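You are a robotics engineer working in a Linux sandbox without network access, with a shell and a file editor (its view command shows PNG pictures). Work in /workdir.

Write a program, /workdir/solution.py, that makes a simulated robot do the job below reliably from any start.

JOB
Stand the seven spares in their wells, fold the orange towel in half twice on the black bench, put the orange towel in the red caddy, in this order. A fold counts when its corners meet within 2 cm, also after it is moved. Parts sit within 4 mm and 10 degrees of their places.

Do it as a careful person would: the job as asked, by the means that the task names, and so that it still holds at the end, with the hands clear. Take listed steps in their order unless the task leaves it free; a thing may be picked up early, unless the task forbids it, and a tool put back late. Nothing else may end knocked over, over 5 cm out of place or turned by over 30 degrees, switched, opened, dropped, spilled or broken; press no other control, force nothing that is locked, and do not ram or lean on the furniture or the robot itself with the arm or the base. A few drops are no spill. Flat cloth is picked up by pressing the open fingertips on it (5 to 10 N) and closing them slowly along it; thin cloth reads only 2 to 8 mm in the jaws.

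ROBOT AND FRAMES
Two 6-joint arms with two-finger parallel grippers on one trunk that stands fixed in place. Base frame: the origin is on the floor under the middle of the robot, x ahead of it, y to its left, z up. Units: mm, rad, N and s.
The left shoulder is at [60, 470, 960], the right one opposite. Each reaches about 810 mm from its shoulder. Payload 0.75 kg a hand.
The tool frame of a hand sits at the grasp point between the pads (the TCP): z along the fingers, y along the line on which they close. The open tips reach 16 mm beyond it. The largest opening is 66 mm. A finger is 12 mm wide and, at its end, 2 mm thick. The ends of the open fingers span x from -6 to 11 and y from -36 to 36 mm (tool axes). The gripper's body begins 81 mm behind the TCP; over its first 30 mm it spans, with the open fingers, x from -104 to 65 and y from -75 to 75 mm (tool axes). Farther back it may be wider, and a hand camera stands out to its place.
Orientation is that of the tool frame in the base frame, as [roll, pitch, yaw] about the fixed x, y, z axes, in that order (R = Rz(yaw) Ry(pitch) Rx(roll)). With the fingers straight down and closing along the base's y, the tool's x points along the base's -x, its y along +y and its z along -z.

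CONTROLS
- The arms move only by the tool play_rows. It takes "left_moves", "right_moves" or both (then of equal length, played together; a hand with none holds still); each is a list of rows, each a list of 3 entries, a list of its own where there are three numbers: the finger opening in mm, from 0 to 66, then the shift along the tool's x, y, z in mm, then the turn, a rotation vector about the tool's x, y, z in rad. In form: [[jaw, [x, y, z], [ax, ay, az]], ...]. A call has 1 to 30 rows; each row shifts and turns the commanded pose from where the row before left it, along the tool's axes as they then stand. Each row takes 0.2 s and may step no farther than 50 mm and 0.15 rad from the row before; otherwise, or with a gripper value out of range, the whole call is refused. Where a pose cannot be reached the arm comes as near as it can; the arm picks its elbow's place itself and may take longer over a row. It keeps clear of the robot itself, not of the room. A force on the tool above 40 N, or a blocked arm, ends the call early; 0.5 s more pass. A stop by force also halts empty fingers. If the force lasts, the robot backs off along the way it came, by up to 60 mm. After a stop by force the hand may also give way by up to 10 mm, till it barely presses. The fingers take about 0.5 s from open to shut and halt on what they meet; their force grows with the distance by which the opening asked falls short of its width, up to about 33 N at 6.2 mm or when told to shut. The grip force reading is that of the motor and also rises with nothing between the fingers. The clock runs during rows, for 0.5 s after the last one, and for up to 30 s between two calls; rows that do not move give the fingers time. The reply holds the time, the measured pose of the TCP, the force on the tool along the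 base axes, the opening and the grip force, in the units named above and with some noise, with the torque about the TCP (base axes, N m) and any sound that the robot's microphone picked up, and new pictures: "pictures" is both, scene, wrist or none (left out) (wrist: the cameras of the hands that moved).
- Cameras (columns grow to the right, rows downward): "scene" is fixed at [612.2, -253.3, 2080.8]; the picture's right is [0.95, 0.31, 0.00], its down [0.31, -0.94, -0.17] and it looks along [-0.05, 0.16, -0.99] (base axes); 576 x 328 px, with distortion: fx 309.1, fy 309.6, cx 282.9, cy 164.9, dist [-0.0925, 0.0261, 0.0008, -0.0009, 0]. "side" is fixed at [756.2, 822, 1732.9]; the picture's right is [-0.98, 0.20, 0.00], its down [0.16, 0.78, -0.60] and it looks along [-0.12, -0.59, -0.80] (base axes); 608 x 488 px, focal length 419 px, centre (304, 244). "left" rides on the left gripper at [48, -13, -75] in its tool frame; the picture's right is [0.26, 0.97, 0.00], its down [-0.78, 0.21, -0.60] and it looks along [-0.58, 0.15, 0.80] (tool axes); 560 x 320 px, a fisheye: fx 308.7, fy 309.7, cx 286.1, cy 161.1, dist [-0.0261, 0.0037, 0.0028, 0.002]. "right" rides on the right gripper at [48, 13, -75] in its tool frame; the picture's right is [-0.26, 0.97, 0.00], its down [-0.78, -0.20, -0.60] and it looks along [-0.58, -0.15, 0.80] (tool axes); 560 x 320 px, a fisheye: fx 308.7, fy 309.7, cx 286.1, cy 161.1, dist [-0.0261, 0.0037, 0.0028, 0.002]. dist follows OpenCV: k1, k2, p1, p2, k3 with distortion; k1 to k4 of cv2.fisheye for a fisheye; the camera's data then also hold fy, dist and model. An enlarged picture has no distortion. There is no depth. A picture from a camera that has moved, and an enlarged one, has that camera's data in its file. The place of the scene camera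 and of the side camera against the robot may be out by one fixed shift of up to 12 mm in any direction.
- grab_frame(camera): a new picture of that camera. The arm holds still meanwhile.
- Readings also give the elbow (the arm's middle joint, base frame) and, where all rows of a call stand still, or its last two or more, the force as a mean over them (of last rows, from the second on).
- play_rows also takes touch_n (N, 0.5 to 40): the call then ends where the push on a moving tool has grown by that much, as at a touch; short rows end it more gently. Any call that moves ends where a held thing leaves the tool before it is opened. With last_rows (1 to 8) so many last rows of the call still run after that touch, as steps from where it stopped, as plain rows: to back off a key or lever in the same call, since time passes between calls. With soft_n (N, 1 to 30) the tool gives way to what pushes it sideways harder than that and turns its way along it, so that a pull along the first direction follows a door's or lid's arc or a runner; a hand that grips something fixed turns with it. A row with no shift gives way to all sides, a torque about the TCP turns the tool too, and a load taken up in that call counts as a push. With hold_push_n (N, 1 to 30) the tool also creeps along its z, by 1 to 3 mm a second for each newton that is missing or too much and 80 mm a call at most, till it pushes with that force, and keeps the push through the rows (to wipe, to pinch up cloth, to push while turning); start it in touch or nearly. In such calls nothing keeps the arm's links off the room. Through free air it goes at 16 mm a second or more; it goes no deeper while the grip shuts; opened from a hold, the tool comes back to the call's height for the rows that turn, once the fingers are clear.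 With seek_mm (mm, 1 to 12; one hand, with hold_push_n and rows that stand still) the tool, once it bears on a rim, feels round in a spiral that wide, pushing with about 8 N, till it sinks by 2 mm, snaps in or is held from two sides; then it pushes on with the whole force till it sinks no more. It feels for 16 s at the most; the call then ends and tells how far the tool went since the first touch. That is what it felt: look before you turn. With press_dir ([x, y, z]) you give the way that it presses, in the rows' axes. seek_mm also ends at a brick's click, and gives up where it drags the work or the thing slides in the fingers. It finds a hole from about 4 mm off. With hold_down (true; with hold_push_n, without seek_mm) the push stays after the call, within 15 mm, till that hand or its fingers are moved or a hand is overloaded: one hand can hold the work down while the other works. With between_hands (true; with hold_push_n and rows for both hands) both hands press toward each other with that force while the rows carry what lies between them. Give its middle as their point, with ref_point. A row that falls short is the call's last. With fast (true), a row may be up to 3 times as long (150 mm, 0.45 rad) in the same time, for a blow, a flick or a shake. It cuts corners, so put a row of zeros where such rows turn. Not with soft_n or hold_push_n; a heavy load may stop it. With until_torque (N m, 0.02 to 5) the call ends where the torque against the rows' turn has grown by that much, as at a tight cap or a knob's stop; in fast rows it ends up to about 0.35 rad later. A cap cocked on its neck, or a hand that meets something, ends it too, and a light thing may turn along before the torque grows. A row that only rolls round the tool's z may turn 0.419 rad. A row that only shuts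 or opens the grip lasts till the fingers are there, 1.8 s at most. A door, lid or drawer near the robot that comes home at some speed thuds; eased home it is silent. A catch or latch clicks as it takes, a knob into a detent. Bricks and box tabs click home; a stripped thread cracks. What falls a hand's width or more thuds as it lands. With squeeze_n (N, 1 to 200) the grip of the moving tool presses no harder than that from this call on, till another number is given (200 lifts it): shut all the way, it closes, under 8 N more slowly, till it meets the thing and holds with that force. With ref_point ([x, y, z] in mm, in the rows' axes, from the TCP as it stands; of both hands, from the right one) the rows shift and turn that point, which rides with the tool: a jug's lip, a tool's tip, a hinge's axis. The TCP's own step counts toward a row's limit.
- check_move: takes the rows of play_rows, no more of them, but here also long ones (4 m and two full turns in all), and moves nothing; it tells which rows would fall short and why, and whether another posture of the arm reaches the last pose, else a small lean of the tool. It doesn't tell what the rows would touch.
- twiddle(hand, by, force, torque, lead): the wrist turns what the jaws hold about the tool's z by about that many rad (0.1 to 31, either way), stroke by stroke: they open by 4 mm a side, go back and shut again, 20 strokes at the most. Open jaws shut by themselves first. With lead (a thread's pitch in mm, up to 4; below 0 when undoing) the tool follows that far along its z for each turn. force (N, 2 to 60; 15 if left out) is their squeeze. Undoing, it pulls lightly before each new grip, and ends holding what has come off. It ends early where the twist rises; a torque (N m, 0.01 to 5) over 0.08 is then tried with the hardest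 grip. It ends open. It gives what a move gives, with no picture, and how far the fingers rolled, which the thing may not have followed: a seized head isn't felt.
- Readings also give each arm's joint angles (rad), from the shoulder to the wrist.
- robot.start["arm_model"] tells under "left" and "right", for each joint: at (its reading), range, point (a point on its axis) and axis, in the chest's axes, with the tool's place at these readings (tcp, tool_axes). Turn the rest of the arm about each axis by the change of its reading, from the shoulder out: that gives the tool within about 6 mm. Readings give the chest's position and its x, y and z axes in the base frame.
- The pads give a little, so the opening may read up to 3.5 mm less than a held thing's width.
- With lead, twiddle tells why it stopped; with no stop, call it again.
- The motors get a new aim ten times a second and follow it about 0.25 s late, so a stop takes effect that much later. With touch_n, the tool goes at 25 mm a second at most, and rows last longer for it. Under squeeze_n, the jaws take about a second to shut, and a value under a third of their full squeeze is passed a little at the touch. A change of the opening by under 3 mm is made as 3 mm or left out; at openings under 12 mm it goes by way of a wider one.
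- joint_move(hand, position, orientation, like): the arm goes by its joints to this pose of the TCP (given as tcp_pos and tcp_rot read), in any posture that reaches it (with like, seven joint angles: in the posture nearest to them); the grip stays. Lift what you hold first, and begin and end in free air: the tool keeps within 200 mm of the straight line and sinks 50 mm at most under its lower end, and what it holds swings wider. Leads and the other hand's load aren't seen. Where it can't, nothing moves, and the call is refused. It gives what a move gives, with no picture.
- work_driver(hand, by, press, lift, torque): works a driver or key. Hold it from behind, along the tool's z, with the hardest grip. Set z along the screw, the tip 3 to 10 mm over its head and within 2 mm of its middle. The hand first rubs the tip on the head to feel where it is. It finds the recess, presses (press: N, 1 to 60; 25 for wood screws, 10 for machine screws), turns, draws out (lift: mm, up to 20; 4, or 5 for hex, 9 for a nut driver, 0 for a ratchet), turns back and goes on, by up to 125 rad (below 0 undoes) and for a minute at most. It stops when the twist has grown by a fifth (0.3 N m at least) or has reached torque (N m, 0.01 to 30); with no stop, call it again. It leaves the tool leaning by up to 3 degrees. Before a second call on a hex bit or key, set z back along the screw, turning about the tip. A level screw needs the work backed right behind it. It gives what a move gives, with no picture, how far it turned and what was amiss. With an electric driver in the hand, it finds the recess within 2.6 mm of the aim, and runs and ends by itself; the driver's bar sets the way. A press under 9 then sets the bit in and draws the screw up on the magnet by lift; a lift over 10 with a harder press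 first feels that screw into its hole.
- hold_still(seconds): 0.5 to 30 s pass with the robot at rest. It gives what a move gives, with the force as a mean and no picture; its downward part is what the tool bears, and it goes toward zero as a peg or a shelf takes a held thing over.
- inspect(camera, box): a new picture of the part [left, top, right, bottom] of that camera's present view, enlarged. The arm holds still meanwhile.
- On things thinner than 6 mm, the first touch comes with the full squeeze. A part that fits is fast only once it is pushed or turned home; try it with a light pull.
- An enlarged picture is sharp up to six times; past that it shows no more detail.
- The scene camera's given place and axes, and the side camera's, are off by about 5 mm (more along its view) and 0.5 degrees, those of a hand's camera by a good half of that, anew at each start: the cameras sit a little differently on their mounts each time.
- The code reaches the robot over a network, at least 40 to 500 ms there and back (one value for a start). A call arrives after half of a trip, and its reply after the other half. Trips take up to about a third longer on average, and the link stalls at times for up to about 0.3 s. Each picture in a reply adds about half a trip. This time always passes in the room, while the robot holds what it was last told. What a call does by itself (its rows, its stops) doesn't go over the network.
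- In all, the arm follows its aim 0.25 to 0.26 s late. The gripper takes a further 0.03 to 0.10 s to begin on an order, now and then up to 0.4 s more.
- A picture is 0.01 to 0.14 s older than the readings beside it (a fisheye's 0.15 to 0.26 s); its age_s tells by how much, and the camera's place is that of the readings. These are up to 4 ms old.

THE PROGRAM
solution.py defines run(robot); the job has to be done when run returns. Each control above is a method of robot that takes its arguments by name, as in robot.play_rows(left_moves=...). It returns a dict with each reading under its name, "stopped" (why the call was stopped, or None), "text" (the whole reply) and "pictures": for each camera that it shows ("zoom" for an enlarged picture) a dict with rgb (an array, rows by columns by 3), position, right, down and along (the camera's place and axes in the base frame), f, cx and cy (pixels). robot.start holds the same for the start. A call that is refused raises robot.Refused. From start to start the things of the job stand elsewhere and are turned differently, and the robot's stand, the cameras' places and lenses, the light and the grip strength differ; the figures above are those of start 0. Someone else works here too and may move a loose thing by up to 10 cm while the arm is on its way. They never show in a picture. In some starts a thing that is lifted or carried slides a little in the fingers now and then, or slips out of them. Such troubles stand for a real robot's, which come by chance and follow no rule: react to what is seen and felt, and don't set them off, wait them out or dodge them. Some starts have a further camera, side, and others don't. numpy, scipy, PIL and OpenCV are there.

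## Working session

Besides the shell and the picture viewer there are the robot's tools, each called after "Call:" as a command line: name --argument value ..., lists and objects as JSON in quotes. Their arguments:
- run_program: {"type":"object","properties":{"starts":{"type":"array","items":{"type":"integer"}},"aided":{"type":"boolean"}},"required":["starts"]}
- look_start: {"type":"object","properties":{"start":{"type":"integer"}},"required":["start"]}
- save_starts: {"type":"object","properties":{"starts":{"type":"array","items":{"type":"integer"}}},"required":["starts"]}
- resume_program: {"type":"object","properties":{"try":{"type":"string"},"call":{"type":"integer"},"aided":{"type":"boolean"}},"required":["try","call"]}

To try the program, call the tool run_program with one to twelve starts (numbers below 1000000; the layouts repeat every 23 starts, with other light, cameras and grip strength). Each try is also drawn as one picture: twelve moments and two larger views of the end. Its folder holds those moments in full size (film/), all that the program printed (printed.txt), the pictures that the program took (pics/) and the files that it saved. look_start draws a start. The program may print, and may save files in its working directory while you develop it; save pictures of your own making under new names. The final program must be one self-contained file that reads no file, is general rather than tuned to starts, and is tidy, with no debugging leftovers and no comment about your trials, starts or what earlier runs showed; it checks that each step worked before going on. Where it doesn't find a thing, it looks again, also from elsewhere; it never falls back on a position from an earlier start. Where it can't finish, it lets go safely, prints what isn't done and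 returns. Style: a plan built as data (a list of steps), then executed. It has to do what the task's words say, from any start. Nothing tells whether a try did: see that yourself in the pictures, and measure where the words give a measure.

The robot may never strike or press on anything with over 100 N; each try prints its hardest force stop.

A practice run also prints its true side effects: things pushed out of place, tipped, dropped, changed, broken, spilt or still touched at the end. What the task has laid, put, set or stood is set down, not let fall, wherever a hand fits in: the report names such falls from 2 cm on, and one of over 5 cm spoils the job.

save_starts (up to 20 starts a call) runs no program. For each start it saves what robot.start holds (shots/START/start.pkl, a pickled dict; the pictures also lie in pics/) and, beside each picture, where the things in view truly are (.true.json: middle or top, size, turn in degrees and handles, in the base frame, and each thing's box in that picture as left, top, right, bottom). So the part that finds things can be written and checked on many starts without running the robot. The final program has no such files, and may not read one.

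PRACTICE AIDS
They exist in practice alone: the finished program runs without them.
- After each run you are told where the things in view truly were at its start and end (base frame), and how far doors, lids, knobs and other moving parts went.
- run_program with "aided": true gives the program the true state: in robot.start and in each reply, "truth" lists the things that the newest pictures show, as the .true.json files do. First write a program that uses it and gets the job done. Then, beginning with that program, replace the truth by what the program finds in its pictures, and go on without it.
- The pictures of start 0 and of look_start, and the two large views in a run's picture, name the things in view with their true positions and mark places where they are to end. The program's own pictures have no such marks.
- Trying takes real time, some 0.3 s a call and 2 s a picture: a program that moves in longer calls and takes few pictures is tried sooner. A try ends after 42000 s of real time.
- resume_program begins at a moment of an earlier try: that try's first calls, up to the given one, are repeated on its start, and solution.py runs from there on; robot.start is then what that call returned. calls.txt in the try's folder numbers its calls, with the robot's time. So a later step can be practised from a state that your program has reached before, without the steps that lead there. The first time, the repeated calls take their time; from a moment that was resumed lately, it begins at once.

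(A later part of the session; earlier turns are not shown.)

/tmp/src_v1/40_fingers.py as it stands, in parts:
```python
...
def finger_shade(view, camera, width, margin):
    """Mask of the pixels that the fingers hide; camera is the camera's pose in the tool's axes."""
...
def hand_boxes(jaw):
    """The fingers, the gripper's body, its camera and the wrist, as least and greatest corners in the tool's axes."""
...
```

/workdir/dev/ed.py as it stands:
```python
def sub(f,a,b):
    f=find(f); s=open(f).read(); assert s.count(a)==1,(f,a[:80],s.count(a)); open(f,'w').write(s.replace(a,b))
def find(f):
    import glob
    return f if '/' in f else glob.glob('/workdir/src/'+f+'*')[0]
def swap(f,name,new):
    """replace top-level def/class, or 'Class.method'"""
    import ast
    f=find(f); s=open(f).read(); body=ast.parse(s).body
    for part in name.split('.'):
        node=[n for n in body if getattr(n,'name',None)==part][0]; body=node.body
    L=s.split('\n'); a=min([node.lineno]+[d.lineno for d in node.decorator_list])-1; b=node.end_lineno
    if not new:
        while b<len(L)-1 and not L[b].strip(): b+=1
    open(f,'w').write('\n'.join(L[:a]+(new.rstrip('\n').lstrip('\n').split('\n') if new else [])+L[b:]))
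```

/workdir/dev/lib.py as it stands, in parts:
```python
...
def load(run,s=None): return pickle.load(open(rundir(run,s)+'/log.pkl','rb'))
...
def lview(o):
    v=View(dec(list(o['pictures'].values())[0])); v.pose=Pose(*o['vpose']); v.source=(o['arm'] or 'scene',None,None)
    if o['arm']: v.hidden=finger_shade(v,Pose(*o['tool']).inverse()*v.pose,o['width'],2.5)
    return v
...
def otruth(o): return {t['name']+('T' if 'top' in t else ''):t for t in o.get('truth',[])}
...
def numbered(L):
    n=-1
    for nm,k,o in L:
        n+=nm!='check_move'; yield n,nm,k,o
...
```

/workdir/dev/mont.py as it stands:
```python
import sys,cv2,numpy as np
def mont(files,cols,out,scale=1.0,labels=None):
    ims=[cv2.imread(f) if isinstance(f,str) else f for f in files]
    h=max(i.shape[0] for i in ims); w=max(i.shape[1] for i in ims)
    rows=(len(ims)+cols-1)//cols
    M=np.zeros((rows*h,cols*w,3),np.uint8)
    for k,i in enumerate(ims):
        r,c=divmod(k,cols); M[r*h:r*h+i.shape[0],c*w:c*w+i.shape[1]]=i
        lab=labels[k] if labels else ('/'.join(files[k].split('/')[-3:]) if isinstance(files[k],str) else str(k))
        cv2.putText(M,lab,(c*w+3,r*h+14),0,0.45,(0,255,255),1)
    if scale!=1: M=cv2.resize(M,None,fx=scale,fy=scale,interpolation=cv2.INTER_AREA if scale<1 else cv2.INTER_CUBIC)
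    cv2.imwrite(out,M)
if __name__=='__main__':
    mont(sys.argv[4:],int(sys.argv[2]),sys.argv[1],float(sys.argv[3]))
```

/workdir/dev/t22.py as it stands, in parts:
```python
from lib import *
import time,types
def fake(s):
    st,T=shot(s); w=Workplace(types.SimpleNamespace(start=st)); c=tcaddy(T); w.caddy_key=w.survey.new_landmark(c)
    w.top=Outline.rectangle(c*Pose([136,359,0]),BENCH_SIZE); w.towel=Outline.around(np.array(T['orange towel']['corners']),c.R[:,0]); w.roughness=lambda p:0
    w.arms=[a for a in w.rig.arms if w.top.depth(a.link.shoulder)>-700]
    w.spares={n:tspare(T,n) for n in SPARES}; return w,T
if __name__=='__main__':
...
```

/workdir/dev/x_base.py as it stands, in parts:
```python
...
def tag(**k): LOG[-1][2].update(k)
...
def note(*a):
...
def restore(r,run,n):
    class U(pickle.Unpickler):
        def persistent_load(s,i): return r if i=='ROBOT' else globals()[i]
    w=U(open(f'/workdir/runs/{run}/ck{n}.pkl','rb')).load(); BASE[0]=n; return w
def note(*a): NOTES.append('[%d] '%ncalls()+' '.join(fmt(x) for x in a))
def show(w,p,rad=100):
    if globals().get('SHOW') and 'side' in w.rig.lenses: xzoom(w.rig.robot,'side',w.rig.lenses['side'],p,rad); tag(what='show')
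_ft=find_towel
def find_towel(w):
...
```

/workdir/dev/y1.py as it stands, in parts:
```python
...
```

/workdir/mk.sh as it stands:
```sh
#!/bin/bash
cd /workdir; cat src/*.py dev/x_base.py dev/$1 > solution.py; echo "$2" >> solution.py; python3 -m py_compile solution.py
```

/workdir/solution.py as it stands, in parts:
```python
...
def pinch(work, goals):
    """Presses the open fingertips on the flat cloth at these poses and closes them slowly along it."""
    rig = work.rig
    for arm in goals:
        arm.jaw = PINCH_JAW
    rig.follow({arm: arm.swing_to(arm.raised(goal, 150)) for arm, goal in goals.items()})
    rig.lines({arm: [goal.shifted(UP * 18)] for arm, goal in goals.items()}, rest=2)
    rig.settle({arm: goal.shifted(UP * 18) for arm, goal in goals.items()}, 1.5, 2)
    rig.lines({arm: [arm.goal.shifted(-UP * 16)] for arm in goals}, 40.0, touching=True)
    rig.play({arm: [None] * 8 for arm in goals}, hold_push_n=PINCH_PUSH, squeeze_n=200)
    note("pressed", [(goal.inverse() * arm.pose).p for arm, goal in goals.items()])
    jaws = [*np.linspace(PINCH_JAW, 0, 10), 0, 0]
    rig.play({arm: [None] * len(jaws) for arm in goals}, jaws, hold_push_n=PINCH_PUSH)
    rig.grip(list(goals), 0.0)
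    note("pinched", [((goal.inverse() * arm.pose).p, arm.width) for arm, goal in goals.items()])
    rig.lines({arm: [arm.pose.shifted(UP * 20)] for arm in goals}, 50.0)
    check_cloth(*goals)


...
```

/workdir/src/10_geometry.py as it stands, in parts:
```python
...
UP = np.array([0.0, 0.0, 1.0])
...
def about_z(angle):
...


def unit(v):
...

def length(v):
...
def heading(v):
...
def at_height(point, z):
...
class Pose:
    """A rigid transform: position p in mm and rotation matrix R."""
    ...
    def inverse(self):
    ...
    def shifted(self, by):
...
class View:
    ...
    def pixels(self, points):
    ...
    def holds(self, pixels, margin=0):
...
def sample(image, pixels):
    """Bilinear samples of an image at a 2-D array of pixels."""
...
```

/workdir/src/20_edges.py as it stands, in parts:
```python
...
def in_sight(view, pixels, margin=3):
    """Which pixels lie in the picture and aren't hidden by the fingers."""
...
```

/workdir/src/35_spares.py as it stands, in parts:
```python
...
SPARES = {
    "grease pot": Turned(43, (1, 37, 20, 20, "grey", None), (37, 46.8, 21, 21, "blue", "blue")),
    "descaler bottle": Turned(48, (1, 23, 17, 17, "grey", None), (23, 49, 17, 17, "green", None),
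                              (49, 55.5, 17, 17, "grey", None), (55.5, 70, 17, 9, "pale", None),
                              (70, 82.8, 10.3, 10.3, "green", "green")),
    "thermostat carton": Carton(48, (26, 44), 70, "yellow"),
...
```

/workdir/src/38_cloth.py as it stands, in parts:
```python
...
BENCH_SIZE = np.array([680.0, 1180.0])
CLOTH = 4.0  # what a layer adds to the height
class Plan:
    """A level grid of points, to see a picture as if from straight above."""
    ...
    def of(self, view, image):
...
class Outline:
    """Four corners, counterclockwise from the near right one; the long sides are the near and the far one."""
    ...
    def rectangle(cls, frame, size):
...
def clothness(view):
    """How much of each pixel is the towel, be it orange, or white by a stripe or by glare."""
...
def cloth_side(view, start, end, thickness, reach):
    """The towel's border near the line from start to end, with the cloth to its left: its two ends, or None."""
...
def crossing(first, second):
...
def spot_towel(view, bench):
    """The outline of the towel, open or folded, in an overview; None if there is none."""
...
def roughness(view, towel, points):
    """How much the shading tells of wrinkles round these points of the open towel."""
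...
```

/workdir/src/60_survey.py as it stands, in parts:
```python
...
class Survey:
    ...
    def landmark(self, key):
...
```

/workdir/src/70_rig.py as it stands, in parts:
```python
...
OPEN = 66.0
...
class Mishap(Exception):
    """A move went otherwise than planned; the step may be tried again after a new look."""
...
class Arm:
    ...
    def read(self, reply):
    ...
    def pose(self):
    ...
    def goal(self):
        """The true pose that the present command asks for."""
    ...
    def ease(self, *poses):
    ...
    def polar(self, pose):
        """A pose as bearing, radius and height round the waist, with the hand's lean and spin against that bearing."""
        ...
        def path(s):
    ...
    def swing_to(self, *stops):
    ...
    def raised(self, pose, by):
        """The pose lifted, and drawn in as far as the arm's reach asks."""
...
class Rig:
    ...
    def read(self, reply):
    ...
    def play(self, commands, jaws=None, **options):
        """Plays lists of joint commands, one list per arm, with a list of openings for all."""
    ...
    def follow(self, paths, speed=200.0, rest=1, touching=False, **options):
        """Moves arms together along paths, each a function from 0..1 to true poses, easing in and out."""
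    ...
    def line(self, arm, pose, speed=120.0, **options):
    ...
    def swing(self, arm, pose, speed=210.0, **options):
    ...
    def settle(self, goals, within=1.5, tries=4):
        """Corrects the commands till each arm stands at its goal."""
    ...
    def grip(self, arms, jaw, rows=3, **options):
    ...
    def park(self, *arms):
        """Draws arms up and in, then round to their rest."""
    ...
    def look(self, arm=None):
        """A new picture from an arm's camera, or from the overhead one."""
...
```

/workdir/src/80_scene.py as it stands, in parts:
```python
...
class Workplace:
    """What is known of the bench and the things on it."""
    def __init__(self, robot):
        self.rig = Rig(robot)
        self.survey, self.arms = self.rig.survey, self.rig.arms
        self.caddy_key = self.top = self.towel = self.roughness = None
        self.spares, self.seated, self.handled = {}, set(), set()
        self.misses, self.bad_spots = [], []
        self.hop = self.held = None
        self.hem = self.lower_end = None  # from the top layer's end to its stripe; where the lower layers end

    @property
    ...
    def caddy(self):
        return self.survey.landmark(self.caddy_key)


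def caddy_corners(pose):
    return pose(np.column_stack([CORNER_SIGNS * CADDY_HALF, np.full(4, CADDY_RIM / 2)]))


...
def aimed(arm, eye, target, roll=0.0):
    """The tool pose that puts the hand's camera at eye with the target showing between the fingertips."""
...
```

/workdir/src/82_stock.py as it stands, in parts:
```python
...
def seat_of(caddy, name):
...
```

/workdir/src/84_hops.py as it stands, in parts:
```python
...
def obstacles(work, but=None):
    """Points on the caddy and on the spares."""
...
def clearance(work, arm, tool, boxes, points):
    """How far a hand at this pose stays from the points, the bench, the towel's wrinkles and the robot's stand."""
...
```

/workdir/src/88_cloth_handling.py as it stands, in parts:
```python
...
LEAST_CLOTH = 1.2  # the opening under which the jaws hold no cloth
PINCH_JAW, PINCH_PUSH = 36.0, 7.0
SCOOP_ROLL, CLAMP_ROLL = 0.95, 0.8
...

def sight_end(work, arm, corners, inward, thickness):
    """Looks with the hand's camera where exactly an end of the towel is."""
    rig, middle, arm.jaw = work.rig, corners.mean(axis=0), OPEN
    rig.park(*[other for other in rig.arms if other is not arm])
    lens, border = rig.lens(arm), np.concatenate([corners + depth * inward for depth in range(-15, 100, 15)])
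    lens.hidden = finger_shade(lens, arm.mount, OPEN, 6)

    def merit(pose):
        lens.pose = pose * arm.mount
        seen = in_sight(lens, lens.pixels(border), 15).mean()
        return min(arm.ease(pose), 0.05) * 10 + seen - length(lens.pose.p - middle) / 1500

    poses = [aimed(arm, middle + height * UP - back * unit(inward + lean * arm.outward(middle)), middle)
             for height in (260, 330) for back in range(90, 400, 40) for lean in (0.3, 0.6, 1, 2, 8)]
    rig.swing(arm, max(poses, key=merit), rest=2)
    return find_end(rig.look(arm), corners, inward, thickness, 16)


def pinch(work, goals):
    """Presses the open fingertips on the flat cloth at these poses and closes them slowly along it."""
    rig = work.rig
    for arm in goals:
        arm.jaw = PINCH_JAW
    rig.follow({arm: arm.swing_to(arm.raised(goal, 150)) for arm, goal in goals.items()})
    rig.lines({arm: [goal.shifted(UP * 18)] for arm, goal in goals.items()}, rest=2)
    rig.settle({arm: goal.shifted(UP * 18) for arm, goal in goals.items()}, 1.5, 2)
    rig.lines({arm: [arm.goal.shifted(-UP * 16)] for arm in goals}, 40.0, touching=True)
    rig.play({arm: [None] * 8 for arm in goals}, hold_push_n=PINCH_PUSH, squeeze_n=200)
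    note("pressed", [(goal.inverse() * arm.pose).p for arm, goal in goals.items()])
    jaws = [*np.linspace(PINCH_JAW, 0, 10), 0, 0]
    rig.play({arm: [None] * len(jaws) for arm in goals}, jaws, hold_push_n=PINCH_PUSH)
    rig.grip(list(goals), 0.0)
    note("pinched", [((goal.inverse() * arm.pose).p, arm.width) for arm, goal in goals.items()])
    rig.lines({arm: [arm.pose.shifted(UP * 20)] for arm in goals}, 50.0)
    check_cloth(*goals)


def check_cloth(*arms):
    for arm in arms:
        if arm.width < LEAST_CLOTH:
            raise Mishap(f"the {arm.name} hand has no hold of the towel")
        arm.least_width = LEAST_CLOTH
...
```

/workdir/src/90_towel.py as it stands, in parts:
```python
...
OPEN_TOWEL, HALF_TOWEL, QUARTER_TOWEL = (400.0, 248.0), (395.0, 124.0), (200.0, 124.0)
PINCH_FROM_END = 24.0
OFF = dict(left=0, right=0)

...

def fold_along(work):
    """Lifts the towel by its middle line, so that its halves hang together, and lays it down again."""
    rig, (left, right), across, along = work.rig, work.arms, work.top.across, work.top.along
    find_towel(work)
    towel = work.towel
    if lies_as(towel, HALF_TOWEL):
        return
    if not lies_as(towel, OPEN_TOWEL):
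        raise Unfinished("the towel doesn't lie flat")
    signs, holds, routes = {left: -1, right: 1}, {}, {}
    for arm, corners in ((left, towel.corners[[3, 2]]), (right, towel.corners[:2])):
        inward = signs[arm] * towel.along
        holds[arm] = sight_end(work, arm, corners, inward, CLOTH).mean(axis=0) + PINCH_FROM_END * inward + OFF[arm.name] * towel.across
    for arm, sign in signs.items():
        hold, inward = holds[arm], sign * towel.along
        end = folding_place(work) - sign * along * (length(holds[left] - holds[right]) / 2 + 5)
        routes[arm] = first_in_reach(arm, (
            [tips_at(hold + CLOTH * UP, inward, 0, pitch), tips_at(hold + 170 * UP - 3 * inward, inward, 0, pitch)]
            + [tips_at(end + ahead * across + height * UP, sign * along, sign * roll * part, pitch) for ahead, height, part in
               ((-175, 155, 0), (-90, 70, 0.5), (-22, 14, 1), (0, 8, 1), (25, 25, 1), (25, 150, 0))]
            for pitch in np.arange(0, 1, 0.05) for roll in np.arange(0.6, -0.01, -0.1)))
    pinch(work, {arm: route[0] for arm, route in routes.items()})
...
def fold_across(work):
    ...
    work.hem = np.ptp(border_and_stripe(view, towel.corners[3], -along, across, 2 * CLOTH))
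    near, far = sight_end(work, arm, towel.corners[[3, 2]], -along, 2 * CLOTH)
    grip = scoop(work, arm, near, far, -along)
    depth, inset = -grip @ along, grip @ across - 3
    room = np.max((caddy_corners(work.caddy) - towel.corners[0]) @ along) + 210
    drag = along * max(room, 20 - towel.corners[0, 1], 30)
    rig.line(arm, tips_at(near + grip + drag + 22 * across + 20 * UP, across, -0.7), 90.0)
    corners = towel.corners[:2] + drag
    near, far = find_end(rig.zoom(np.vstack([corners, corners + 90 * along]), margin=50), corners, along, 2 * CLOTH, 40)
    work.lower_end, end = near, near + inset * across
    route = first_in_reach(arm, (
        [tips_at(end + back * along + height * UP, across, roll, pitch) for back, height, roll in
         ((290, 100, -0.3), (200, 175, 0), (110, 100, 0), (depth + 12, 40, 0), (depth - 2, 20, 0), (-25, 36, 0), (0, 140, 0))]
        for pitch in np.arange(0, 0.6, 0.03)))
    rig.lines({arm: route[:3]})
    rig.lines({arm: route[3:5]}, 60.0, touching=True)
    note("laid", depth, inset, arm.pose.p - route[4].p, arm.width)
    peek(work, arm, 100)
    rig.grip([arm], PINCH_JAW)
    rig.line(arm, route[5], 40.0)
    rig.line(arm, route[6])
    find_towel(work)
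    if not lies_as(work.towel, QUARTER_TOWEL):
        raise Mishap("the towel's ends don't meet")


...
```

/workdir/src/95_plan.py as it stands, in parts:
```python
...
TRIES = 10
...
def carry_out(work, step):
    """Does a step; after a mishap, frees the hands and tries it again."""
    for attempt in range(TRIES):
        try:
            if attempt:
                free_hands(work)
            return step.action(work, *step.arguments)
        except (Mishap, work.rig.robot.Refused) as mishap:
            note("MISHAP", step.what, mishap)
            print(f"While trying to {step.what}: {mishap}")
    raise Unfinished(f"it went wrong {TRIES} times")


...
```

```bash
cd /workdir/dev; python3 - <<'EOF'
from ed import *
swap('88','find_end','''
def end_borders(corners, inward):
    """The two sides at an end of the towel and that end itself, each as a line with the cloth to its left."""
    (near, far), across = corners, unit(corners[1] - corners[0])
    lines = (near + 100 * inward, near + 8 * inward), (far + 8 * inward, far + 100 * inward), (near + 8 * across, far - 8 * across)
    return [line[::int(np.sign(np.cross(across, inward)[2]))] for line in lines]


def find_end(view, corners, inward, thickness, reach):
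    """An end of the towel in a picture: its near and its far corner, given about where they are."""
    edges = [cloth_side(view, *line, thickness, reach) for line in end_borders(corners, inward)]
    if None in edges:
        raise Mishap("the towel isn't where it was seen")
    found = np.array([crossing(edge, edges[2]) for edge in edges[:2]])
    tag(what="end", corners=found)
    note("end", view.source[0], found[:, :2].ravel(), (found - corners)[:, :2].ravel())
    return found


def end_viewpoint(work, arm, corners, inward):
    """The pose from which the hand's camera sees an end of the towel best: unhidden, from close by and not from one side."""
    lens, middle, things, boxes = work.rig.lens(arm), corners.mean(axis=0), obstacles(work), hand_boxes(arm.jaw)
    lens.hidden = finger_shade(lens, arm.mount, arm.jaw, 6)
    border = np.array([np.linspace(*line, 8) for line in end_borders(corners, inward)])

    def merit(pose):
        lens.pose = pose * arm.mount
        away = lens.pose.p - middle
        if arm.ease(pose) < -0.05 or abs(arm.polar(pose)[5]) > 2.2 or clearance(work, arm, pose, boxes, things) < 24:
            return -np.inf
        gaps = np.arccos(np.max(unit(border - lens.pose.p) @ unit(things - lens.pose.p).T, axis=2)) * length(away)
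        seen = np.mean(in_sight(lens, lens.pixels(border), 20) & (gaps > 7), axis=1)
        return (min(arm.ease(pose), 0.05) * 10 + 2 * min(seen.min(), 0.75) + 0.3 * seen.mean() - length(away) / 800
                - 0.5 * abs(np.cross(inward, away)[2]) / away[2] + work.dither(0.04))

    return max((aimed(arm, middle + height * UP - back * way, middle + ahead * way)
                for way in map(level, heading(inward) + np.arange(20) * math.pi / 10)
                for height in (240, 300) for back in range(20, 300, 50) for ahead in (0, 60, 120)), key=merit)
''')
swap('88','sight_end','''
def sight_end(work, arm, corners, inward, thickness):
    """Looks with the hand's camera where exactly an end of the towel is."""
    rig, arm.jaw = work.rig, OPEN if thickness > CLOTH else 0.0
    rig.park(*[other for other in rig.arms if other is not arm])
    rig.swing(arm, end_viewpoint(work, arm, corners, inward), rest=2)
    return find_end(rig.look(arm), corners, inward, thickness, 16)
''')
sub('80','''        self.hop = self.held = None
''','''        self.hop = self.held = None
        self.attempt, self.dice = 0, np.random.default_rng(0)
''')
sub('80','''        return self.survey.landmark(self.caddy_key)
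''','''        return self.survey.landmark(self.caddy_key)

    def dither(self, size):
        """Nothing at a step's first try, and something of about this size at later ones, so that they differ."""
        return self.dice.uniform(-size, size) * min(self.attempt, 3)
''')
sub('95','''    for attempt in range(TRIES):
        try:
            if attempt:
''','''    for work.attempt in range(TRIES):
        try:
            if work.attempt:
''')
s=open('x_base.py').read().replace("BASE[0]=n; return w","BASE[0]=n\n    for k,v in vars(Workplace(types.SimpleNamespace(start=start_of(run)))).items(): vars(w).setdefault(k,v)\n    return w\ndef start_of(run):\n    d=dict(pickle.load(open('/workdir/shots/0/start.pkl','rb'))); return d"); open('x_base.py','w').write(s)
EOF
cat > t40.py <<'EOF'
from t22 import *
for s in map(int,sys.argv[1:]):
    w,T=fake(s); w.spares={n:seat_of(w.caddy,n) for n in SPARES}; t=w.towel; t=Outline([at_height(c,w.bench) for c in t.corners]); out=[]; t0=time.time()
    if len(w.arms)<2: continue
    for arm,c,i in((w.arms[0],t.corners[[3,2]],-t.along),(w.arms[1],t.corners[:2],t.along)):
      for arm.jaw in (0,66):
        p=end_viewpoint(w,arm,c,i); lens=w.rig.lens(arm); lens.hidden=finger_shade(lens,arm.mount,arm.jaw,6); lens.pose=p*arm.mount; a=lens.pose.p-c.mean(0)
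        b=np.array([np.linspace(*line, 8) for line in end_borders(c,i)]); gaps=np.arccos(np.max(unit(b - lens.pose.p) @ unit(obstacles(w) - lens.pose.p).T, axis=2)) * length(a)
        out.append('%s%d in%d lat%d h%d %s'%(arm.name[0],arm.jaw,a@i,a@t.across,a[2],(in_sight(lens,lens.pixels(b),20)&(gaps>7)).sum(1)))
    print(s,'%.1fs'%(time.time()-t0),*out,sep=' | ')
EOF
python3 t40.py 0 1 2 3 5 8 11 14 16 19
```

```text
0 | 1.0s | l0 in-119 lat0 h240 [8 6 8] | l66 in-11 lat16 h240 [8 7 7] | r0 in-119 lat0 h240 [8 6 8] | r66 in-11 lat16 h240 [8 7 7]
1 | 1.0s | l0 in-119 lat0 h240 [8 6 8] | l66 in-11 lat16 h240 [8 7 7] | r0 in-19 lat6 h240 [6 8 8] | r66 in-11 lat16 h240 [8 7 7]
2 | 1.1s | l0 in-119 lat0 h240 [8 6 8] | l66 in-11 lat16 h240 [8 7 7] | r0 in-119 lat0 h240 [8 6 8] | r66 in-11 lat16 h240 [8 7 7]
3 | 1.0s | l0 in-119 lat0 h240 [8 6 8] | l66 in-11 lat16 h240 [8 7 7] | r0 in-119 lat0 h240 [8 6 8] | r66 in-11 lat16 h240 [8 7 7]
5 | 1.1s | l0 in-119 lat0 h240 [8 7 8] | l66 in-11 lat16 h240 [8 7 7] | r0 in-19 lat6 h240 [6 8 8] | r66 in-11 lat16 h240 [8 7 7]
8 | 1.0s | l0 in-119 lat0 h240 [8 6 8] | l66 in-11 lat16 h240 [8 7 7] | r0 in-119 lat0 h240 [8 6 8] | r66 in-11 lat16 h240 [8 7 7]
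11 | 0.9s | l0 in-119 lat0 h240 [8 6 8] | l66 in-11 lat16 h240 [8 7 7] | r0 in-119 lat0 h240 [8 6 8] | r66 in-11 lat16 h240 [8 7 7]
14 | 1.0s | l0 in-19 lat6 h240 [6 8 8] | l66 in-11 lat16 h240 [8 7 7] | r0 in-119 lat0 h240 [8 6 8] | r66 in-11 lat16 h240 [8 7 7]
16 | 1.0s | l0 in-119 lat0 h240 [8 6 8] | l66 in-11 lat16 h240 [8 7 7] | r0 in-19 lat6 h240 [6 8 8] | r66 in-11 lat16 h240 [8 7 7]
19 | 1.0s | l0 in-119 lat0 h240 [8 6 8] | l66 in-11 lat16 h240 [8 7 7] | r0 in-19 lat6 h240 [6 8 8] | r66 in-11 lat16 h240 [8 7 7]
```

```bash
cd /workdir/dev; python3 - <<'EOF'
from ed import *
sub('88','OPEN if thickness > CLOTH else 0.0','OPEN')
EOF
cat > t41.py <<'EOF'
from lib import *
ims=[]
for d in sorted(glob.glob('/workdir/runs/030*')+glob.glob('/workdir/runs/046*')):
    if not os.path.exists(d+'/log.pkl'): continue
    L=[o for _,_,o in pickle.load(open(d+'/log.pkl','rb'))[:12] if 'corners' in o]
    if not L: continue
    o=L[0]; v=lview(o); old=Outline(o['corners']); t=spot_towel(v,Outline.rectangle(Pose(old.middle,about_z(heading(old.across))),BENCH_SIZE))
    out=[]
    for c,i in((t.corners[[3,2]],-t.along),(t.corners[:2],t.along)):
        x=np.arange(-100,101,10.); r=np.mean([roughness(v,t,c.mean(0)+k*i+np.outer(x,t.across)) for k in(20,50,80)],0); w=r**3
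        out.append(''.join(str(min(9,int(a*10))) for a in r)+' %.2f'%(w@np.sign(x)/w.sum()))
    print(d[14:],*out,t.widths.round(),t.misfit)
    if len(ims)<8: p=Plan(Pose(t.middle,about_z(heading(t.across))),(150,225),1.5); ims.append(p.of(v,v.rgb)[...,::-1].astype(np.uint8))
mont(ims,4,'/workdir/view/a.png')
EOF
python3 t41.py
```

```text
030_start2 334443321123456665421 0.51 122111111111223556665 0.92 [256. 239.] 0.0
030_start46 344444333334556665432 0.38 222222222222234455655 0.73 [254. 237.] 0.0
030_start49 344444445788888776666 0.51 333333333334456677776 0.78 [256. 238.] 560.0
030_start5 344444445778877665432 0.34 333322222233444455554 0.62 [258. 240.] 0.0
030_start50 344555444566666655432 0.23 333332222233345677777 0.82 [256. 238.] 20.0
030_start52 234444333344566665432 0.47 222222111122334556655 0.85 [256. 238.] 0.0
030_start56 345554433334556665432 0.23 222222211222333444544 0.75 [255. 237.] 0.0
030_start57 234444334455666665432 0.38 232222112222234455655 0.76 [257. 239.] 0.0
030_start61 234444333334566665432 0.52 222221111222234566665 0.87 [258. 239.] 48.0
030_start8 234444322234567765432 0.58 222221111111123455654 0.88 [256. 239.] 0.0
030_start9 345555433334567765432 0.33 222211111111123445554 0.84 [255. 237.] 0.0
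046_start115 233333322234566665421 0.65 222222111112223456655 0.83 [258. 239.] 48.0
046_start128 234443333334566665321 0.49 111111111111223455554 0.92 [258. 241.] 2696.0
046_start129 334444333334566665432 0.46 222222111222334556655 0.82 [256. 239.] 360.0
046_start47 233433322344444332100 0.06 333333222233444555554 0.61 [254. 235.] 0.0
```

View /workdir/view/a.png

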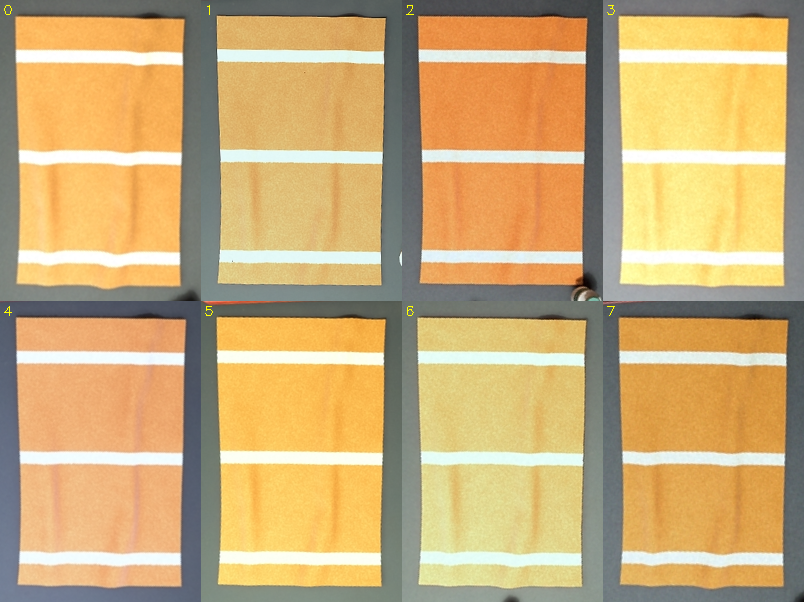

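```bash
cd /workdir; echo 0 > dev/counter; ./mk.sh y1.py "SHOW=2; TRIES=1; RESUME=('046_start115',508,11); UPTO=12; VARIANTS=[dict(OFF=dict(left=a,right=b)) for a,b in ((-6,3),(0,7),(-11,0))]"
cat > f.sh <<'EOF'
#!/bin/bash
cd /workdir; for d in $(ls -d runs/* | tail -$1); do grep -E "${2:-VARI|end |pinched|TRUE|MISHAP}" $d/notes.txt | grep -v "0.97 gaps" | sed 's/  */ /g' | cut -c1-110; done; cd dev; python3 - $1 <<'EOG'
from lib import *
ims=[]
for d in sorted(glob.glob('/workdir/runs/*'))[-int(sys.argv[1]):]:
    o=[o for _,_,o in pickle.load(open(d+'/log.pkl','rb')) if o.get('what')=='show'][-1]; ims.append(cv2.resize(lview(o).rgb[...,::-1],(400,228),interpolation=cv2.INTER_AREA))
mont(ims,3,'/workdir/view/a.png')
EOG
EOF
chmod +x f.sh
```

```text
(no output)
```

Call:
resume_program --try "046_start115" --call 508 --aided true

```text
start 115: the program ran to its end; ended at 1007 s after 19 calls; force stops 0; side effects: drip towel is still touched; picture: runs/054_start115/film.png
truly, at the start (base frame, mm): grease pot middle [616.0, 389.0, 765.0], turned 169.0 degrees; small descaler bottle middle [665.0, 169.0, 783.0], turned -12.0 degrees; yellow thermostat carton middle [484.0, 342.0, 776.0], turned 51.0 degrees; drain valve middle [375.0, 391.0, 769.0], turned 23.0 degrees; anode rod middle [540.0, 325.0, 790.0], turned -77.0 degrees; sealant stick middle [389.0, 493.0, 777.0], turned 89.0 degrees; blue lamp carton middle [492.0, 274.0, 769.0], turned 52.0 degrees; orange towel middle [505.0, 7.0, 746.0], its own corners [[385.0, -198.0, 744.0], [638.0, -187.0, 746.0], [619.0, 211.0, 744.0], [375.0, 200.0, 744.0]], 97% lying open; black bench top [664.0, -25.0, 741.0], turned -92.0 degrees; red caddy top [513.0, -415.0, 745.0], turned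 -92.0 degrees; red caddy middle [515.0, -379.0, 756.0], turned -92.0 degrees
truly, at the end (base frame, mm): grease pot middle [659.0, -274.0, 769.0], turned 122.0 degrees; small descaler bottle middle [604.0, -271.0, 787.0], turned -45.0 degrees; yellow thermostat carton middle [558.0, -270.0, 780.0], turned 88.0 degrees; drain valve middle [512.0, -267.0, 773.0], turned -52.0 degrees; anode rod middle [467.0, -266.0, 794.0], turned -141.0 degrees; sealant stick middle [423.0, -264.0, 781.0], turned 25.0 degrees; blue lamp carton middle [379.0, -262.0, 773.0], turned -3.0 degrees; orange towel middle [506.0, 6.0, 745.0], its own corners [[403.0, -197.0, 744.0], [629.0, -188.0, 746.0], [619.0, 211.0, 744.0], [374.0, 200.0, 744.0]], 94% lying open; black bench top [664.0, -25.0, 741.0], turned -92.0 degrees; red caddy top [513.0, -415.0, 745.0], turned -92.0 degrees; red caddy middle [515.0, -379.0, 756.0], turned -92.0 degrees
While trying to fold the towel in half along its length: the left hand has no hold of the towel
UNFINISHED fold the towel in half along its length it went wrong 1 times
```

Call:
resume_program --try "046_start115" --call 508 --aided true

```text
start 115: the program ran to its end; ended at 1008 s after 17 calls; force stops 0; side effects: drip towel is still touched; picture: runs/055_start115/film.png
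truly, at the start (base frame, mm): grease pot middle [616.0, 389.0, 765.0], turned 169.0 degrees; small descaler bottle middle [665.0, 169.0, 783.0], turned -12.0 degrees; yellow thermostat carton middle [484.0, 342.0, 776.0], turned 51.0 degrees; drain valve middle [375.0, 391.0, 769.0], turned 23.0 degrees; anode rod middle [540.0, 325.0, 790.0], turned -77.0 degrees; sealant stick middle [389.0, 493.0, 777.0], turned 89.0 degrees; blue lamp carton middle [492.0, 274.0, 769.0], turned 52.0 degrees; orange towel middle [505.0, 7.0, 746.0], its own corners [[385.0, -198.0, 744.0], [638.0, -187.0, 746.0], [619.0, 211.0, 744.0], [375.0, 200.0, 744.0]], 97% lying open; black bench top [664.0, -25.0, 741.0], turned -92.0 degrees; red caddy top [513.0, -415.0, 745.0], turned -92.0 degrees; red caddy middle [515.0, -379.0, 756.0], turned -92.0 degrees
truly, at the end (base frame, mm): grease pot middle [659.0, -274.0, 769.0], turned 122.0 degrees; small descaler bottle middle [604.0, -271.0, 787.0], turned -45.0 degrees; yellow thermostat carton middle [558.0, -270.0, 780.0], turned 88.0 degrees; drain valve middle [512.0, -267.0, 773.0], turned -52.0 degrees; anode rod middle [467.0, -266.0, 794.0], turned -141.0 degrees; sealant stick middle [423.0, -264.0, 781.0], turned 25.0 degrees; blue lamp carton middle [379.0, -262.0, 773.0], turned -3.0 degrees; orange towel middle [506.0, 6.0, 746.0], its own corners [[392.0, -198.0, 744.0], [638.0, -187.0, 746.0], [613.0, 211.0, 744.0], [389.0, 201.0, 744.0]], 95% lying open; black bench top [664.0, -25.0, 741.0], turned -92.0 degrees; red caddy top [513.0, -415.0, 745.0], turned -92.0 degrees; red caddy middle [515.0, -379.0, 756.0], turned -92.0 degrees
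While trying to fold the towel in half along its length: the right hand has no hold of the towel
UNFINISHED fold the towel in half along its length it went wrong 1 times
```

Call:
resume_program --try "046_start115" --call 508 --aided true

```text
start 115: the program ran to its end; ended at 1040 s after 27 calls; force stops 0; side effects: none; picture: runs/056_start115/film.png
truly, at the start (base frame, mm): grease pot middle [616.0, 389.0, 765.0], turned 169.0 degrees; small descaler bottle middle [665.0, 169.0, 783.0], turned -12.0 degrees; yellow thermostat carton middle [484.0, 342.0, 776.0], turned 51.0 degrees; drain valve middle [375.0, 391.0, 769.0], turned 23.0 degrees; anode rod middle [540.0, 325.0, 790.0], turned -77.0 degrees; sealant stick middle [389.0, 493.0, 777.0], turned 89.0 degrees; blue lamp carton middle [492.0, 274.0, 769.0], turned 52.0 degrees; orange towel middle [505.0, 7.0, 746.0], its own corners [[385.0, -198.0, 744.0], [638.0, -187.0, 746.0], [619.0, 211.0, 744.0], [375.0, 200.0, 744.0]], 97% lying open; black bench top [664.0, -25.0, 741.0], turned -92.0 degrees; red caddy top [513.0, -415.0, 745.0], turned -92.0 degrees; red caddy middle [515.0, -379.0, 756.0], turned -92.0 degrees
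truly, at the end (base frame, mm): grease pot middle [659.0, -274.0, 769.0], turned 122.0 degrees; small descaler bottle middle [604.0, -271.0, 787.0], turned -45.0 degrees; yellow thermostat carton middle [558.0, -270.0, 780.0], turned 88.0 degrees; drain valve middle [512.0, -267.0, 773.0], turned -52.0 degrees; anode rod middle [467.0, -266.0, 794.0], turned -141.0 degrees; sealant stick middle [423.0, -264.0, 781.0], turned 25.0 degrees; blue lamp carton middle [379.0, -262.0, 773.0], turned -3.0 degrees; orange towel middle [429.0, 23.0, 748.0], its own corners [[361.0, -168.0, 750.0], [362.0, -175.0, 744.0], [380.0, 222.0, 745.0], [396.0, 227.0, 749.0]], 51% lying open; black bench top [664.0, -25.0, 741.0], turned -92.0 degrees; red caddy top [513.0, -415.0, 745.0], turned -92.0 degrees
```

```bash
cd /workdir; ./f.sh 3
```

```text
[0] VARIANT {'OFF': {'left': -6, 'right': 3}}
[513] end left [378.5 199.5 619.3 208.2] [-1.8 0.8 -0.2 1.6]
[516] end right [ 381.2 -206.4 636.8 -197.2] [ 1.6 -0.3 -0.8 1. ]
[526] pinched (([-1.5 4.2 2.5] 0.00) ([-0.7 -2.1 1.6] 4.50))
[527] MISHAP fold the towel in half along its length the left hand has no hold of the towel
[0] VARIANT {'OFF': {'left': 0, 'right': 7}}
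[513] end left [378.4 199.5 619.1 208.4] [-1.9 0.8 -0.4 1.8]
[516] end right [ 381.6 -206.6 636.9 -197.4] [ 2. -0.5 -0.7 0.8]
[524] pinched (([-3.7 4.1 2.2] 4.20) ([-0.7 -2.8 2.5] 0.00))
[525] MISHAP fold the towel in half along its length the right hand has no hold of the towel
[0] VARIANT {'OFF': {'left': -11, 'right': 0}}
[513] end left [378.5 199.5 619.2 208.2] [-1.8 0.8 -0.2 1.5]
[516] end right [ 381.2 -206.4 636.7 -197.2] [ 1.6 -0.3 -0.8 1. ]
[526] pinched (([-5.4 2.9 2.2] 4.20) ([-1.4 -7.1 2.1] 5.10))
[535] TRUE ((361 -168 7) (362 -175 1) (380 222 2) (396 227 6)) 0.51 gaps (7 17 397 397 390 403)
```

View /workdir/view/a.png

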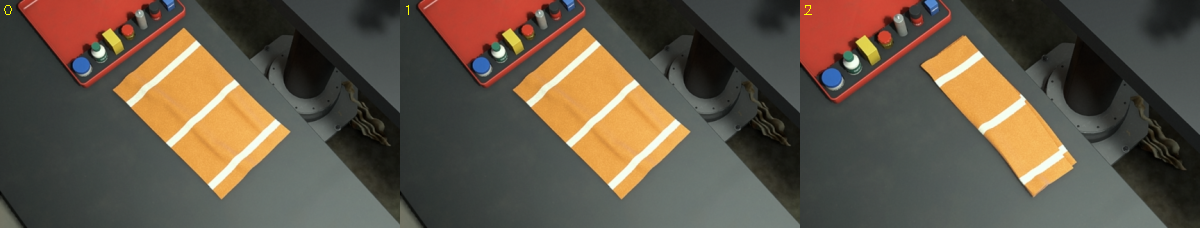

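```bash
cd /workdir; echo 0 > dev/counter; ./mk.sh y1.py "SHOW=2; TRIES=1; PINCH_JAW=50.; PINCH_PUSH=9.; RESUME=('046_start115',508,11); UPTO=12; VARIANTS=[dict(OFF=dict(left=a,right=b)) for a,b in ((0,0),(-6,7),(6,-9))]"; sed -i 's/np.linspace(PINCH_JAW, 0, 10), 0, 0/np.arange(PINCH_JAW, 0, -4), 0, 0, 0/' solution.py src/88*
```

```text
(no output)
```

Call:
resume_program --try "046_start115" --call 508 --aided true

```text
start 115: the program ran to its end; ended at 1032 s after 27 calls; force stops 0; side effects: none; picture: runs/057_start115/film.png
truly, at the start (base frame, mm): grease pot middle [616.0, 389.0, 765.0], turned 169.0 degrees; small descaler bottle middle [665.0, 169.0, 783.0], turned -12.0 degrees; yellow thermostat carton middle [484.0, 342.0, 776.0], turned 51.0 degrees; drain valve middle [375.0, 391.0, 769.0], turned 23.0 degrees; anode rod middle [540.0, 325.0, 790.0], turned -77.0 degrees; sealant stick middle [389.0, 493.0, 777.0], turned 89.0 degrees; blue lamp carton middle [492.0, 274.0, 769.0], turned 52.0 degrees; orange towel middle [505.0, 7.0, 746.0], its own corners [[385.0, -198.0, 744.0], [638.0, -187.0, 746.0], [619.0, 211.0, 744.0], [375.0, 200.0, 744.0]], 97% lying open; black bench top [664.0, -25.0, 741.0], turned -92.0 degrees; red caddy top [513.0, -415.0, 745.0], turned -92.0 degrees; red caddy middle [515.0, -379.0, 756.0], turned -92.0 degrees
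truly, at the end (base frame, mm): grease pot middle [659.0, -274.0, 769.0], turned 122.0 degrees; small descaler bottle middle [604.0, -271.0, 787.0], turned -45.0 degrees; yellow thermostat carton middle [558.0, -270.0, 780.0], turned 88.0 degrees; drain valve middle [512.0, -267.0, 773.0], turned -52.0 degrees; anode rod middle [467.0, -266.0, 794.0], turned -141.0 degrees; sealant stick middle [423.0, -264.0, 781.0], turned 25.0 degrees; blue lamp carton middle [379.0, -262.0, 773.0], turned -3.0 degrees; orange towel middle [426.0, 22.0, 748.0], its own corners [[358.0, -174.0, 750.0], [360.0, -174.0, 744.0], [383.0, 225.0, 744.0], [377.0, 225.0, 750.0]], 51% lying open; black bench top [664.0, -25.0, 741.0], turned -92.0 degrees; red caddy top [513.0, -415.0, 745.0], turned -92.0 degrees
```

Call:
resume_program --try "046_start115" --call 508 --aided true

```text
start 115: the program ran to its end; ended at 1033 s after 27 calls; force stops 0; side effects: none; picture: runs/058_start115/film.png
truly, at the start (base frame, mm): grease pot middle [616.0, 389.0, 765.0], turned 169.0 degrees; small descaler bottle middle [665.0, 169.0, 783.0], turned -12.0 degrees; yellow thermostat carton middle [484.0, 342.0, 776.0], turned 51.0 degrees; drain valve middle [375.0, 391.0, 769.0], turned 23.0 degrees; anode rod middle [540.0, 325.0, 790.0], turned -77.0 degrees; sealant stick middle [389.0, 493.0, 777.0], turned 89.0 degrees; blue lamp carton middle [492.0, 274.0, 769.0], turned 52.0 degrees; orange towel middle [505.0, 7.0, 746.0], its own corners [[385.0, -198.0, 744.0], [638.0, -187.0, 746.0], [619.0, 211.0, 744.0], [375.0, 200.0, 744.0]], 97% lying open; black bench top [664.0, -25.0, 741.0], turned -92.0 degrees; red caddy top [513.0, -415.0, 745.0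], turned -92.0 degrees; red caddy middle [515.0, -379.0, 756.0], turned -92.0 degrees
truly, at the end (base frame, mm): grease pot middle [659.0, -274.0, 769.0], turned 122.0 degrees; small descaler bottle middle [604.0, -271.0, 787.0], turned -45.0 degrees; yellow thermostat carton middle [558.0, -270.0, 780.0], turned 88.0 degrees; drain valve middle [512.0, -267.0, 773.0], turned -52.0 degrees; anode rod middle [467.0, -266.0, 794.0], turned -141.0 degrees; sealant stick middle [423.0, -264.0, 781.0], turned 25.0 degrees; blue lamp carton middle [379.0, -262.0, 773.0], turned -3.0 degrees; orange towel middle [426.0, 22.0, 748.0], its own corners [[357.0, -174.0, 748.0], [366.0, -174.0, 744.0], [380.0, 223.0, 744.0], [376.0, 225.0, 750.0]], 52% lying open; black bench top [664.0, -25.0, 741.0], turned -92.0 degrees; red caddy top [513.0, -415.0, 745.0], turned -92.0 degrees
```

Call:
resume_program --try "046_start115" --call 508 --aided true

```text
start 115: the program ran to its end; ended at 1039 s after 28 calls; force stops 0; side effects: none; picture: runs/059_start115/film.png
truly, at the start (base frame, mm): grease pot middle [616.0, 389.0, 765.0], turned 169.0 degrees; small descaler bottle middle [665.0, 169.0, 783.0], turned -12.0 degrees; yellow thermostat carton middle [484.0, 342.0, 776.0], turned 51.0 degrees; drain valve middle [375.0, 391.0, 769.0], turned 23.0 degrees; anode rod middle [540.0, 325.0, 790.0], turned -77.0 degrees; sealant stick middle [389.0, 493.0, 777.0], turned 89.0 degrees; blue lamp carton middle [492.0, 274.0, 769.0], turned 52.0 degrees; orange towel middle [505.0, 7.0, 746.0], its own corners [[385.0, -198.0, 744.0], [638.0, -187.0, 746.0], [619.0, 211.0, 744.0], [375.0, 200.0, 744.0]], 97% lying open; black bench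 top [664.0, -25.0, 741.0], turned -92.0 degrees; red caddy top [513.0, -415.0, 745.0], turned -92.0 degrees; red caddy middle [515.0, -379.0, 756.0], turned -92.0 degrees
truly, at the end (base frame, mm): grease pot middle [659.0, -274.0, 769.0], turned 122.0 degrees; small descaler bottle middle [604.0, -271.0, 787.0], turned -45.0 degrees; yellow thermostat carton middle [558.0, -270.0, 780.0], turned 88.0 degrees; drain valve middle [512.0, -267.0, 773.0], turned -52.0 degrees; anode rod middle [467.0, -266.0, 794.0], turned -141.0 degrees; sealant stick middle [423.0, -264.0, 781.0], turned 25.0 degrees; blue lamp carton middle [379.0, -262.0, 773.0], turned -3.0 degrees; orange towel middle [429.0, 21.0, 748.0], its own corners [[378.0, -183.0, 751.0], [350.0, -166.0, 744.0], [397.0, 230.0, 744.0], [375.0, 216.0, 749.0]], 52% lying open; black bench top [664.0, -25.0, 741.0], turned -92.0 degrees; red caddy top [513.0, -415.0, 745.0], turned -92.0 degrees
```

```bash
cd /workdir; ./f.sh 3 "VARI|pinched|TRUE|MISHAP|up "
```

```text
[0] VARIANT {'OFF': {'left': 0, 'right': 0}}
[526] pinched (([-3.2 5.8 2.5] 3.80) ([ -2.4 -10.1 2.4] 3.80))
[528] up 3.80 3.80
[535] TRUE ((358 -174 7) (360 -174 1) (383 225 1) (377 225 7)) 0.51 gaps (2 6 400 399 400 399)
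[0] VARIANT {'OFF': {'left': -6, 'right': 7}}
[526] pinched (([-3.3 7. 2.3] 4.20) ([-2.4 -8.2 2.6] 4.00))
[528] up 4.20 4.00
[535] TRUE ((357 -174 5) (366 -174 1) (380 223 1) (376 225 7)) 0.52 gaps (9 4 397 399 398 399)
[0] VARIANT {'OFF': {'left': 6, 'right': -9}}
[527] pinched (([-3.1 5.5 2.4] 10.90) ([-4.2 -9.6 2.6] 3.80))
[529] up 10.90 3.80
[536] TRUE ((378 -183 8) (350 -166 1) (397 230 1) (375 216 6)) 0.52 gaps (33 26 399 399 413 383)
```

View /workdir/view/a.png

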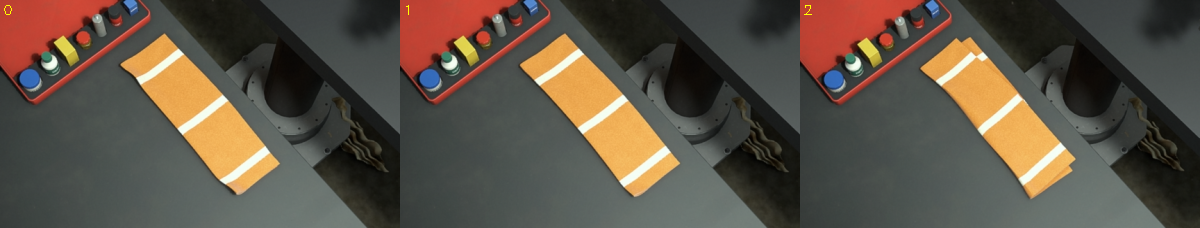

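```bash
cd /workdir/dev; cat > t42.py <<'EOF'
from lib import *
for a in sys.argv[1:]:
  run,s=a.split(':'); L=load(run,s)
  for n,nm,k,o in numbered(L):
    t=otruth(o).get('orange towel')
    if 'corners' in o and k.get('camera')=='scene' and len(o['corners'])==4 and t and .45<t['lies_open']<.6:
        v=lview(o); old=Outline(o['corners']); tw=spot_towel(v,Outline.rectangle(Pose(old.middle,about_z(heading(old.across))),BENCH_SIZE)); c=np.array(t['own_corners']); out=[]
        for cs,i,(top,bot) in((tw.corners[:2],tw.along,(0,1)),(tw.corners[[3,2]],-tw.along,(3,2))):
            x=np.arange(-110,110,.5); ws=[]
            for d in(15,25,35,50,70):
                m=sample(clothness(v),v.pixels(cs.mean(0)+d*i+np.outer(x,tw.across)+5*UP)[None])[0]; ws.append(round(m.sum()/2))
            out.append((int((c[bot]-c[top])@tw.across),int((c[bot]-c[top])@i),ws))
        print(a,*out,tw.widths.round(),round(tw.length),tw.misfit); break
EOF
python3 t42.py 46:115 47:115 48:115 50:115 56:115 57:115 58:115 59:115 46:128 45:57
```

```text
46:115 (4, 2, [135, 135, 135, 133, 132]) (12, -19, [90, 114, 120, 130, 133]) [130. 130.] 399 480.0
47:115 (2, 2, [135, 134, 134, 130, 132]) (8, -2, [133, 133, 130, 128, 133]) [132. 132.] 403 0.0
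48:115 (-1, 11, [129, 132, 136, 136, 134]) (36, -11, [145, 146, 143, 135, 135]) [134. 126.] 409 872.0
50:115 (6, 6, [133, 135, 136, 135, 130]) (3, -2, [125, 126, 124, 124, 133]) [135. 128.] 406 0.0
56:115 (1, -6, [132, 131, 131, 129, 129]) (-15, 5, [128, 128, 126, 124, 130]) [130. 130.] 402 124.0
57:115 (1, 0, [135, 133, 130, 125, 130]) (5, 0, [122, 123, 123, 125, 134]) [131. 132.] 402 40.0
58:115 (8, 0, [139, 138, 138, 134, 131]) (4, 1, [131, 133, 130, 129, 134]) [128. 135.] 403 40.0
59:115 (-29, 14, [149, 150, 148, 143, 133]) (20, -15, [138, 138, 135, 127, 131]) [131. 129.] 413 480.0
46:128 (7, 0, [136, 136, 135, 133, 128]) (2, 1, [128, 128, 124, 128, 134]) [131. 131.] 403 0.0
45:57 (1, 0, [134, 134, 134, 134, 127]) (4, 1, [132, 131, 126, 129, 134]) [131. 132.] 402 0.0
```

```bash
cd /workdir/dev; python3 - <<'EOF'
from ed import *
sub('88','PINCH_JAW, PINCH_PUSH = 36.0, 7.0','PINCH_JAW, PINCH_PUSH = 50.0, 9.0')
sub('90','rig.grip([arm], PINCH_JAW)','rig.grip([arm], 36.0)')
swap('88','pinch','''
def pinch(work, goals):
    """Presses the open fingertips on the flat cloth at these poses and closes them slowly along it, till each hand holds it."""
    rig, arms = work.rig, list(goals)
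    rig.follow({arm: arm.swing_to(arm.raised(goals[arm], 150)) for arm in arms})
    for jaw in (PINCH_JAW, PINCH_JAW + 8, OPEN):
        for arm in arms:
            arm.jaw = jaw
        rig.lines({arm: [goals[arm].shifted(UP * 18)] for arm in arms}, rest=2)
        rig.settle({arm: goals[arm].shifted(UP * 18) for arm in arms}, 1.5, 2)
        rig.lines({arm: [arm.goal.shifted(-UP * 16)] for arm in arms}, 40.0, touching=True)
        rig.play({arm: [None] * 8 for arm in arms}, hold_push_n=PINCH_PUSH, squeeze_n=200)
        note("pressed", [(goals[arm].inverse() * arm.pose).p for arm in arms])
        jaws = [*np.arange(jaw, 0, -4), 0, 0, 0]
        rig.play({arm: [None] * len(jaws) for arm in arms}, jaws, hold_push_n=PINCH_PUSH)
        rig.grip(arms, 0.0)
        note("pinched", [((goals[arm].inverse() * arm.pose).p, arm.width) for arm in arms])
        rig.lines({arm: [goals[arm].shifted(UP * 20)] for arm in arms}, 50.0)
        arms = [arm for arm in arms if arm.width < LEAST_CLOTH]
        if not arms:
            break
    check_cloth(*goals)
''')
sub('90','PINCH_FROM_END = 24.0\nOFF = dict(left=0, right=0)','PINCH_FROM_END = 27.0')
sub('90','''        holds[arm] = sight_end(work, arm, corners, inward, CLOTH).mean(axis=0) + PINCH_FROM_END * inward + OFF[arm.name] * towel.across
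''','''        holds[arm] = cloth_middle(work, sight_end(work, arm, corners, inward, CLOTH).mean(axis=0) + PINCH_FROM_END * inward)
''')
sub('90','''def fold_along(work):''','''def cloth_middle(work, middle):
    """Where to pinch for equal halves: toward wrinkles that hide cloth, and away from those that a finger would catch."""
    across, offsets = work.towel.across, np.arange(-100.0, 101, 10)
    wrinkles = work.roughness(middle + np.outer(offsets, across)) ** 3
    shift = wrinkles @ (offsets - 55 * np.sign(offsets)) / wrinkles.sum() / 7
    note("wrinkle shift", shift)
    return middle + across * (np.clip(shift, -3, 3) + work.dither(1.0))


def fold_along(work):''')
EOF
cd ..; ./mk.sh y1.py "SHOW=2; TRIES=5"
```

```text
(no output)
```

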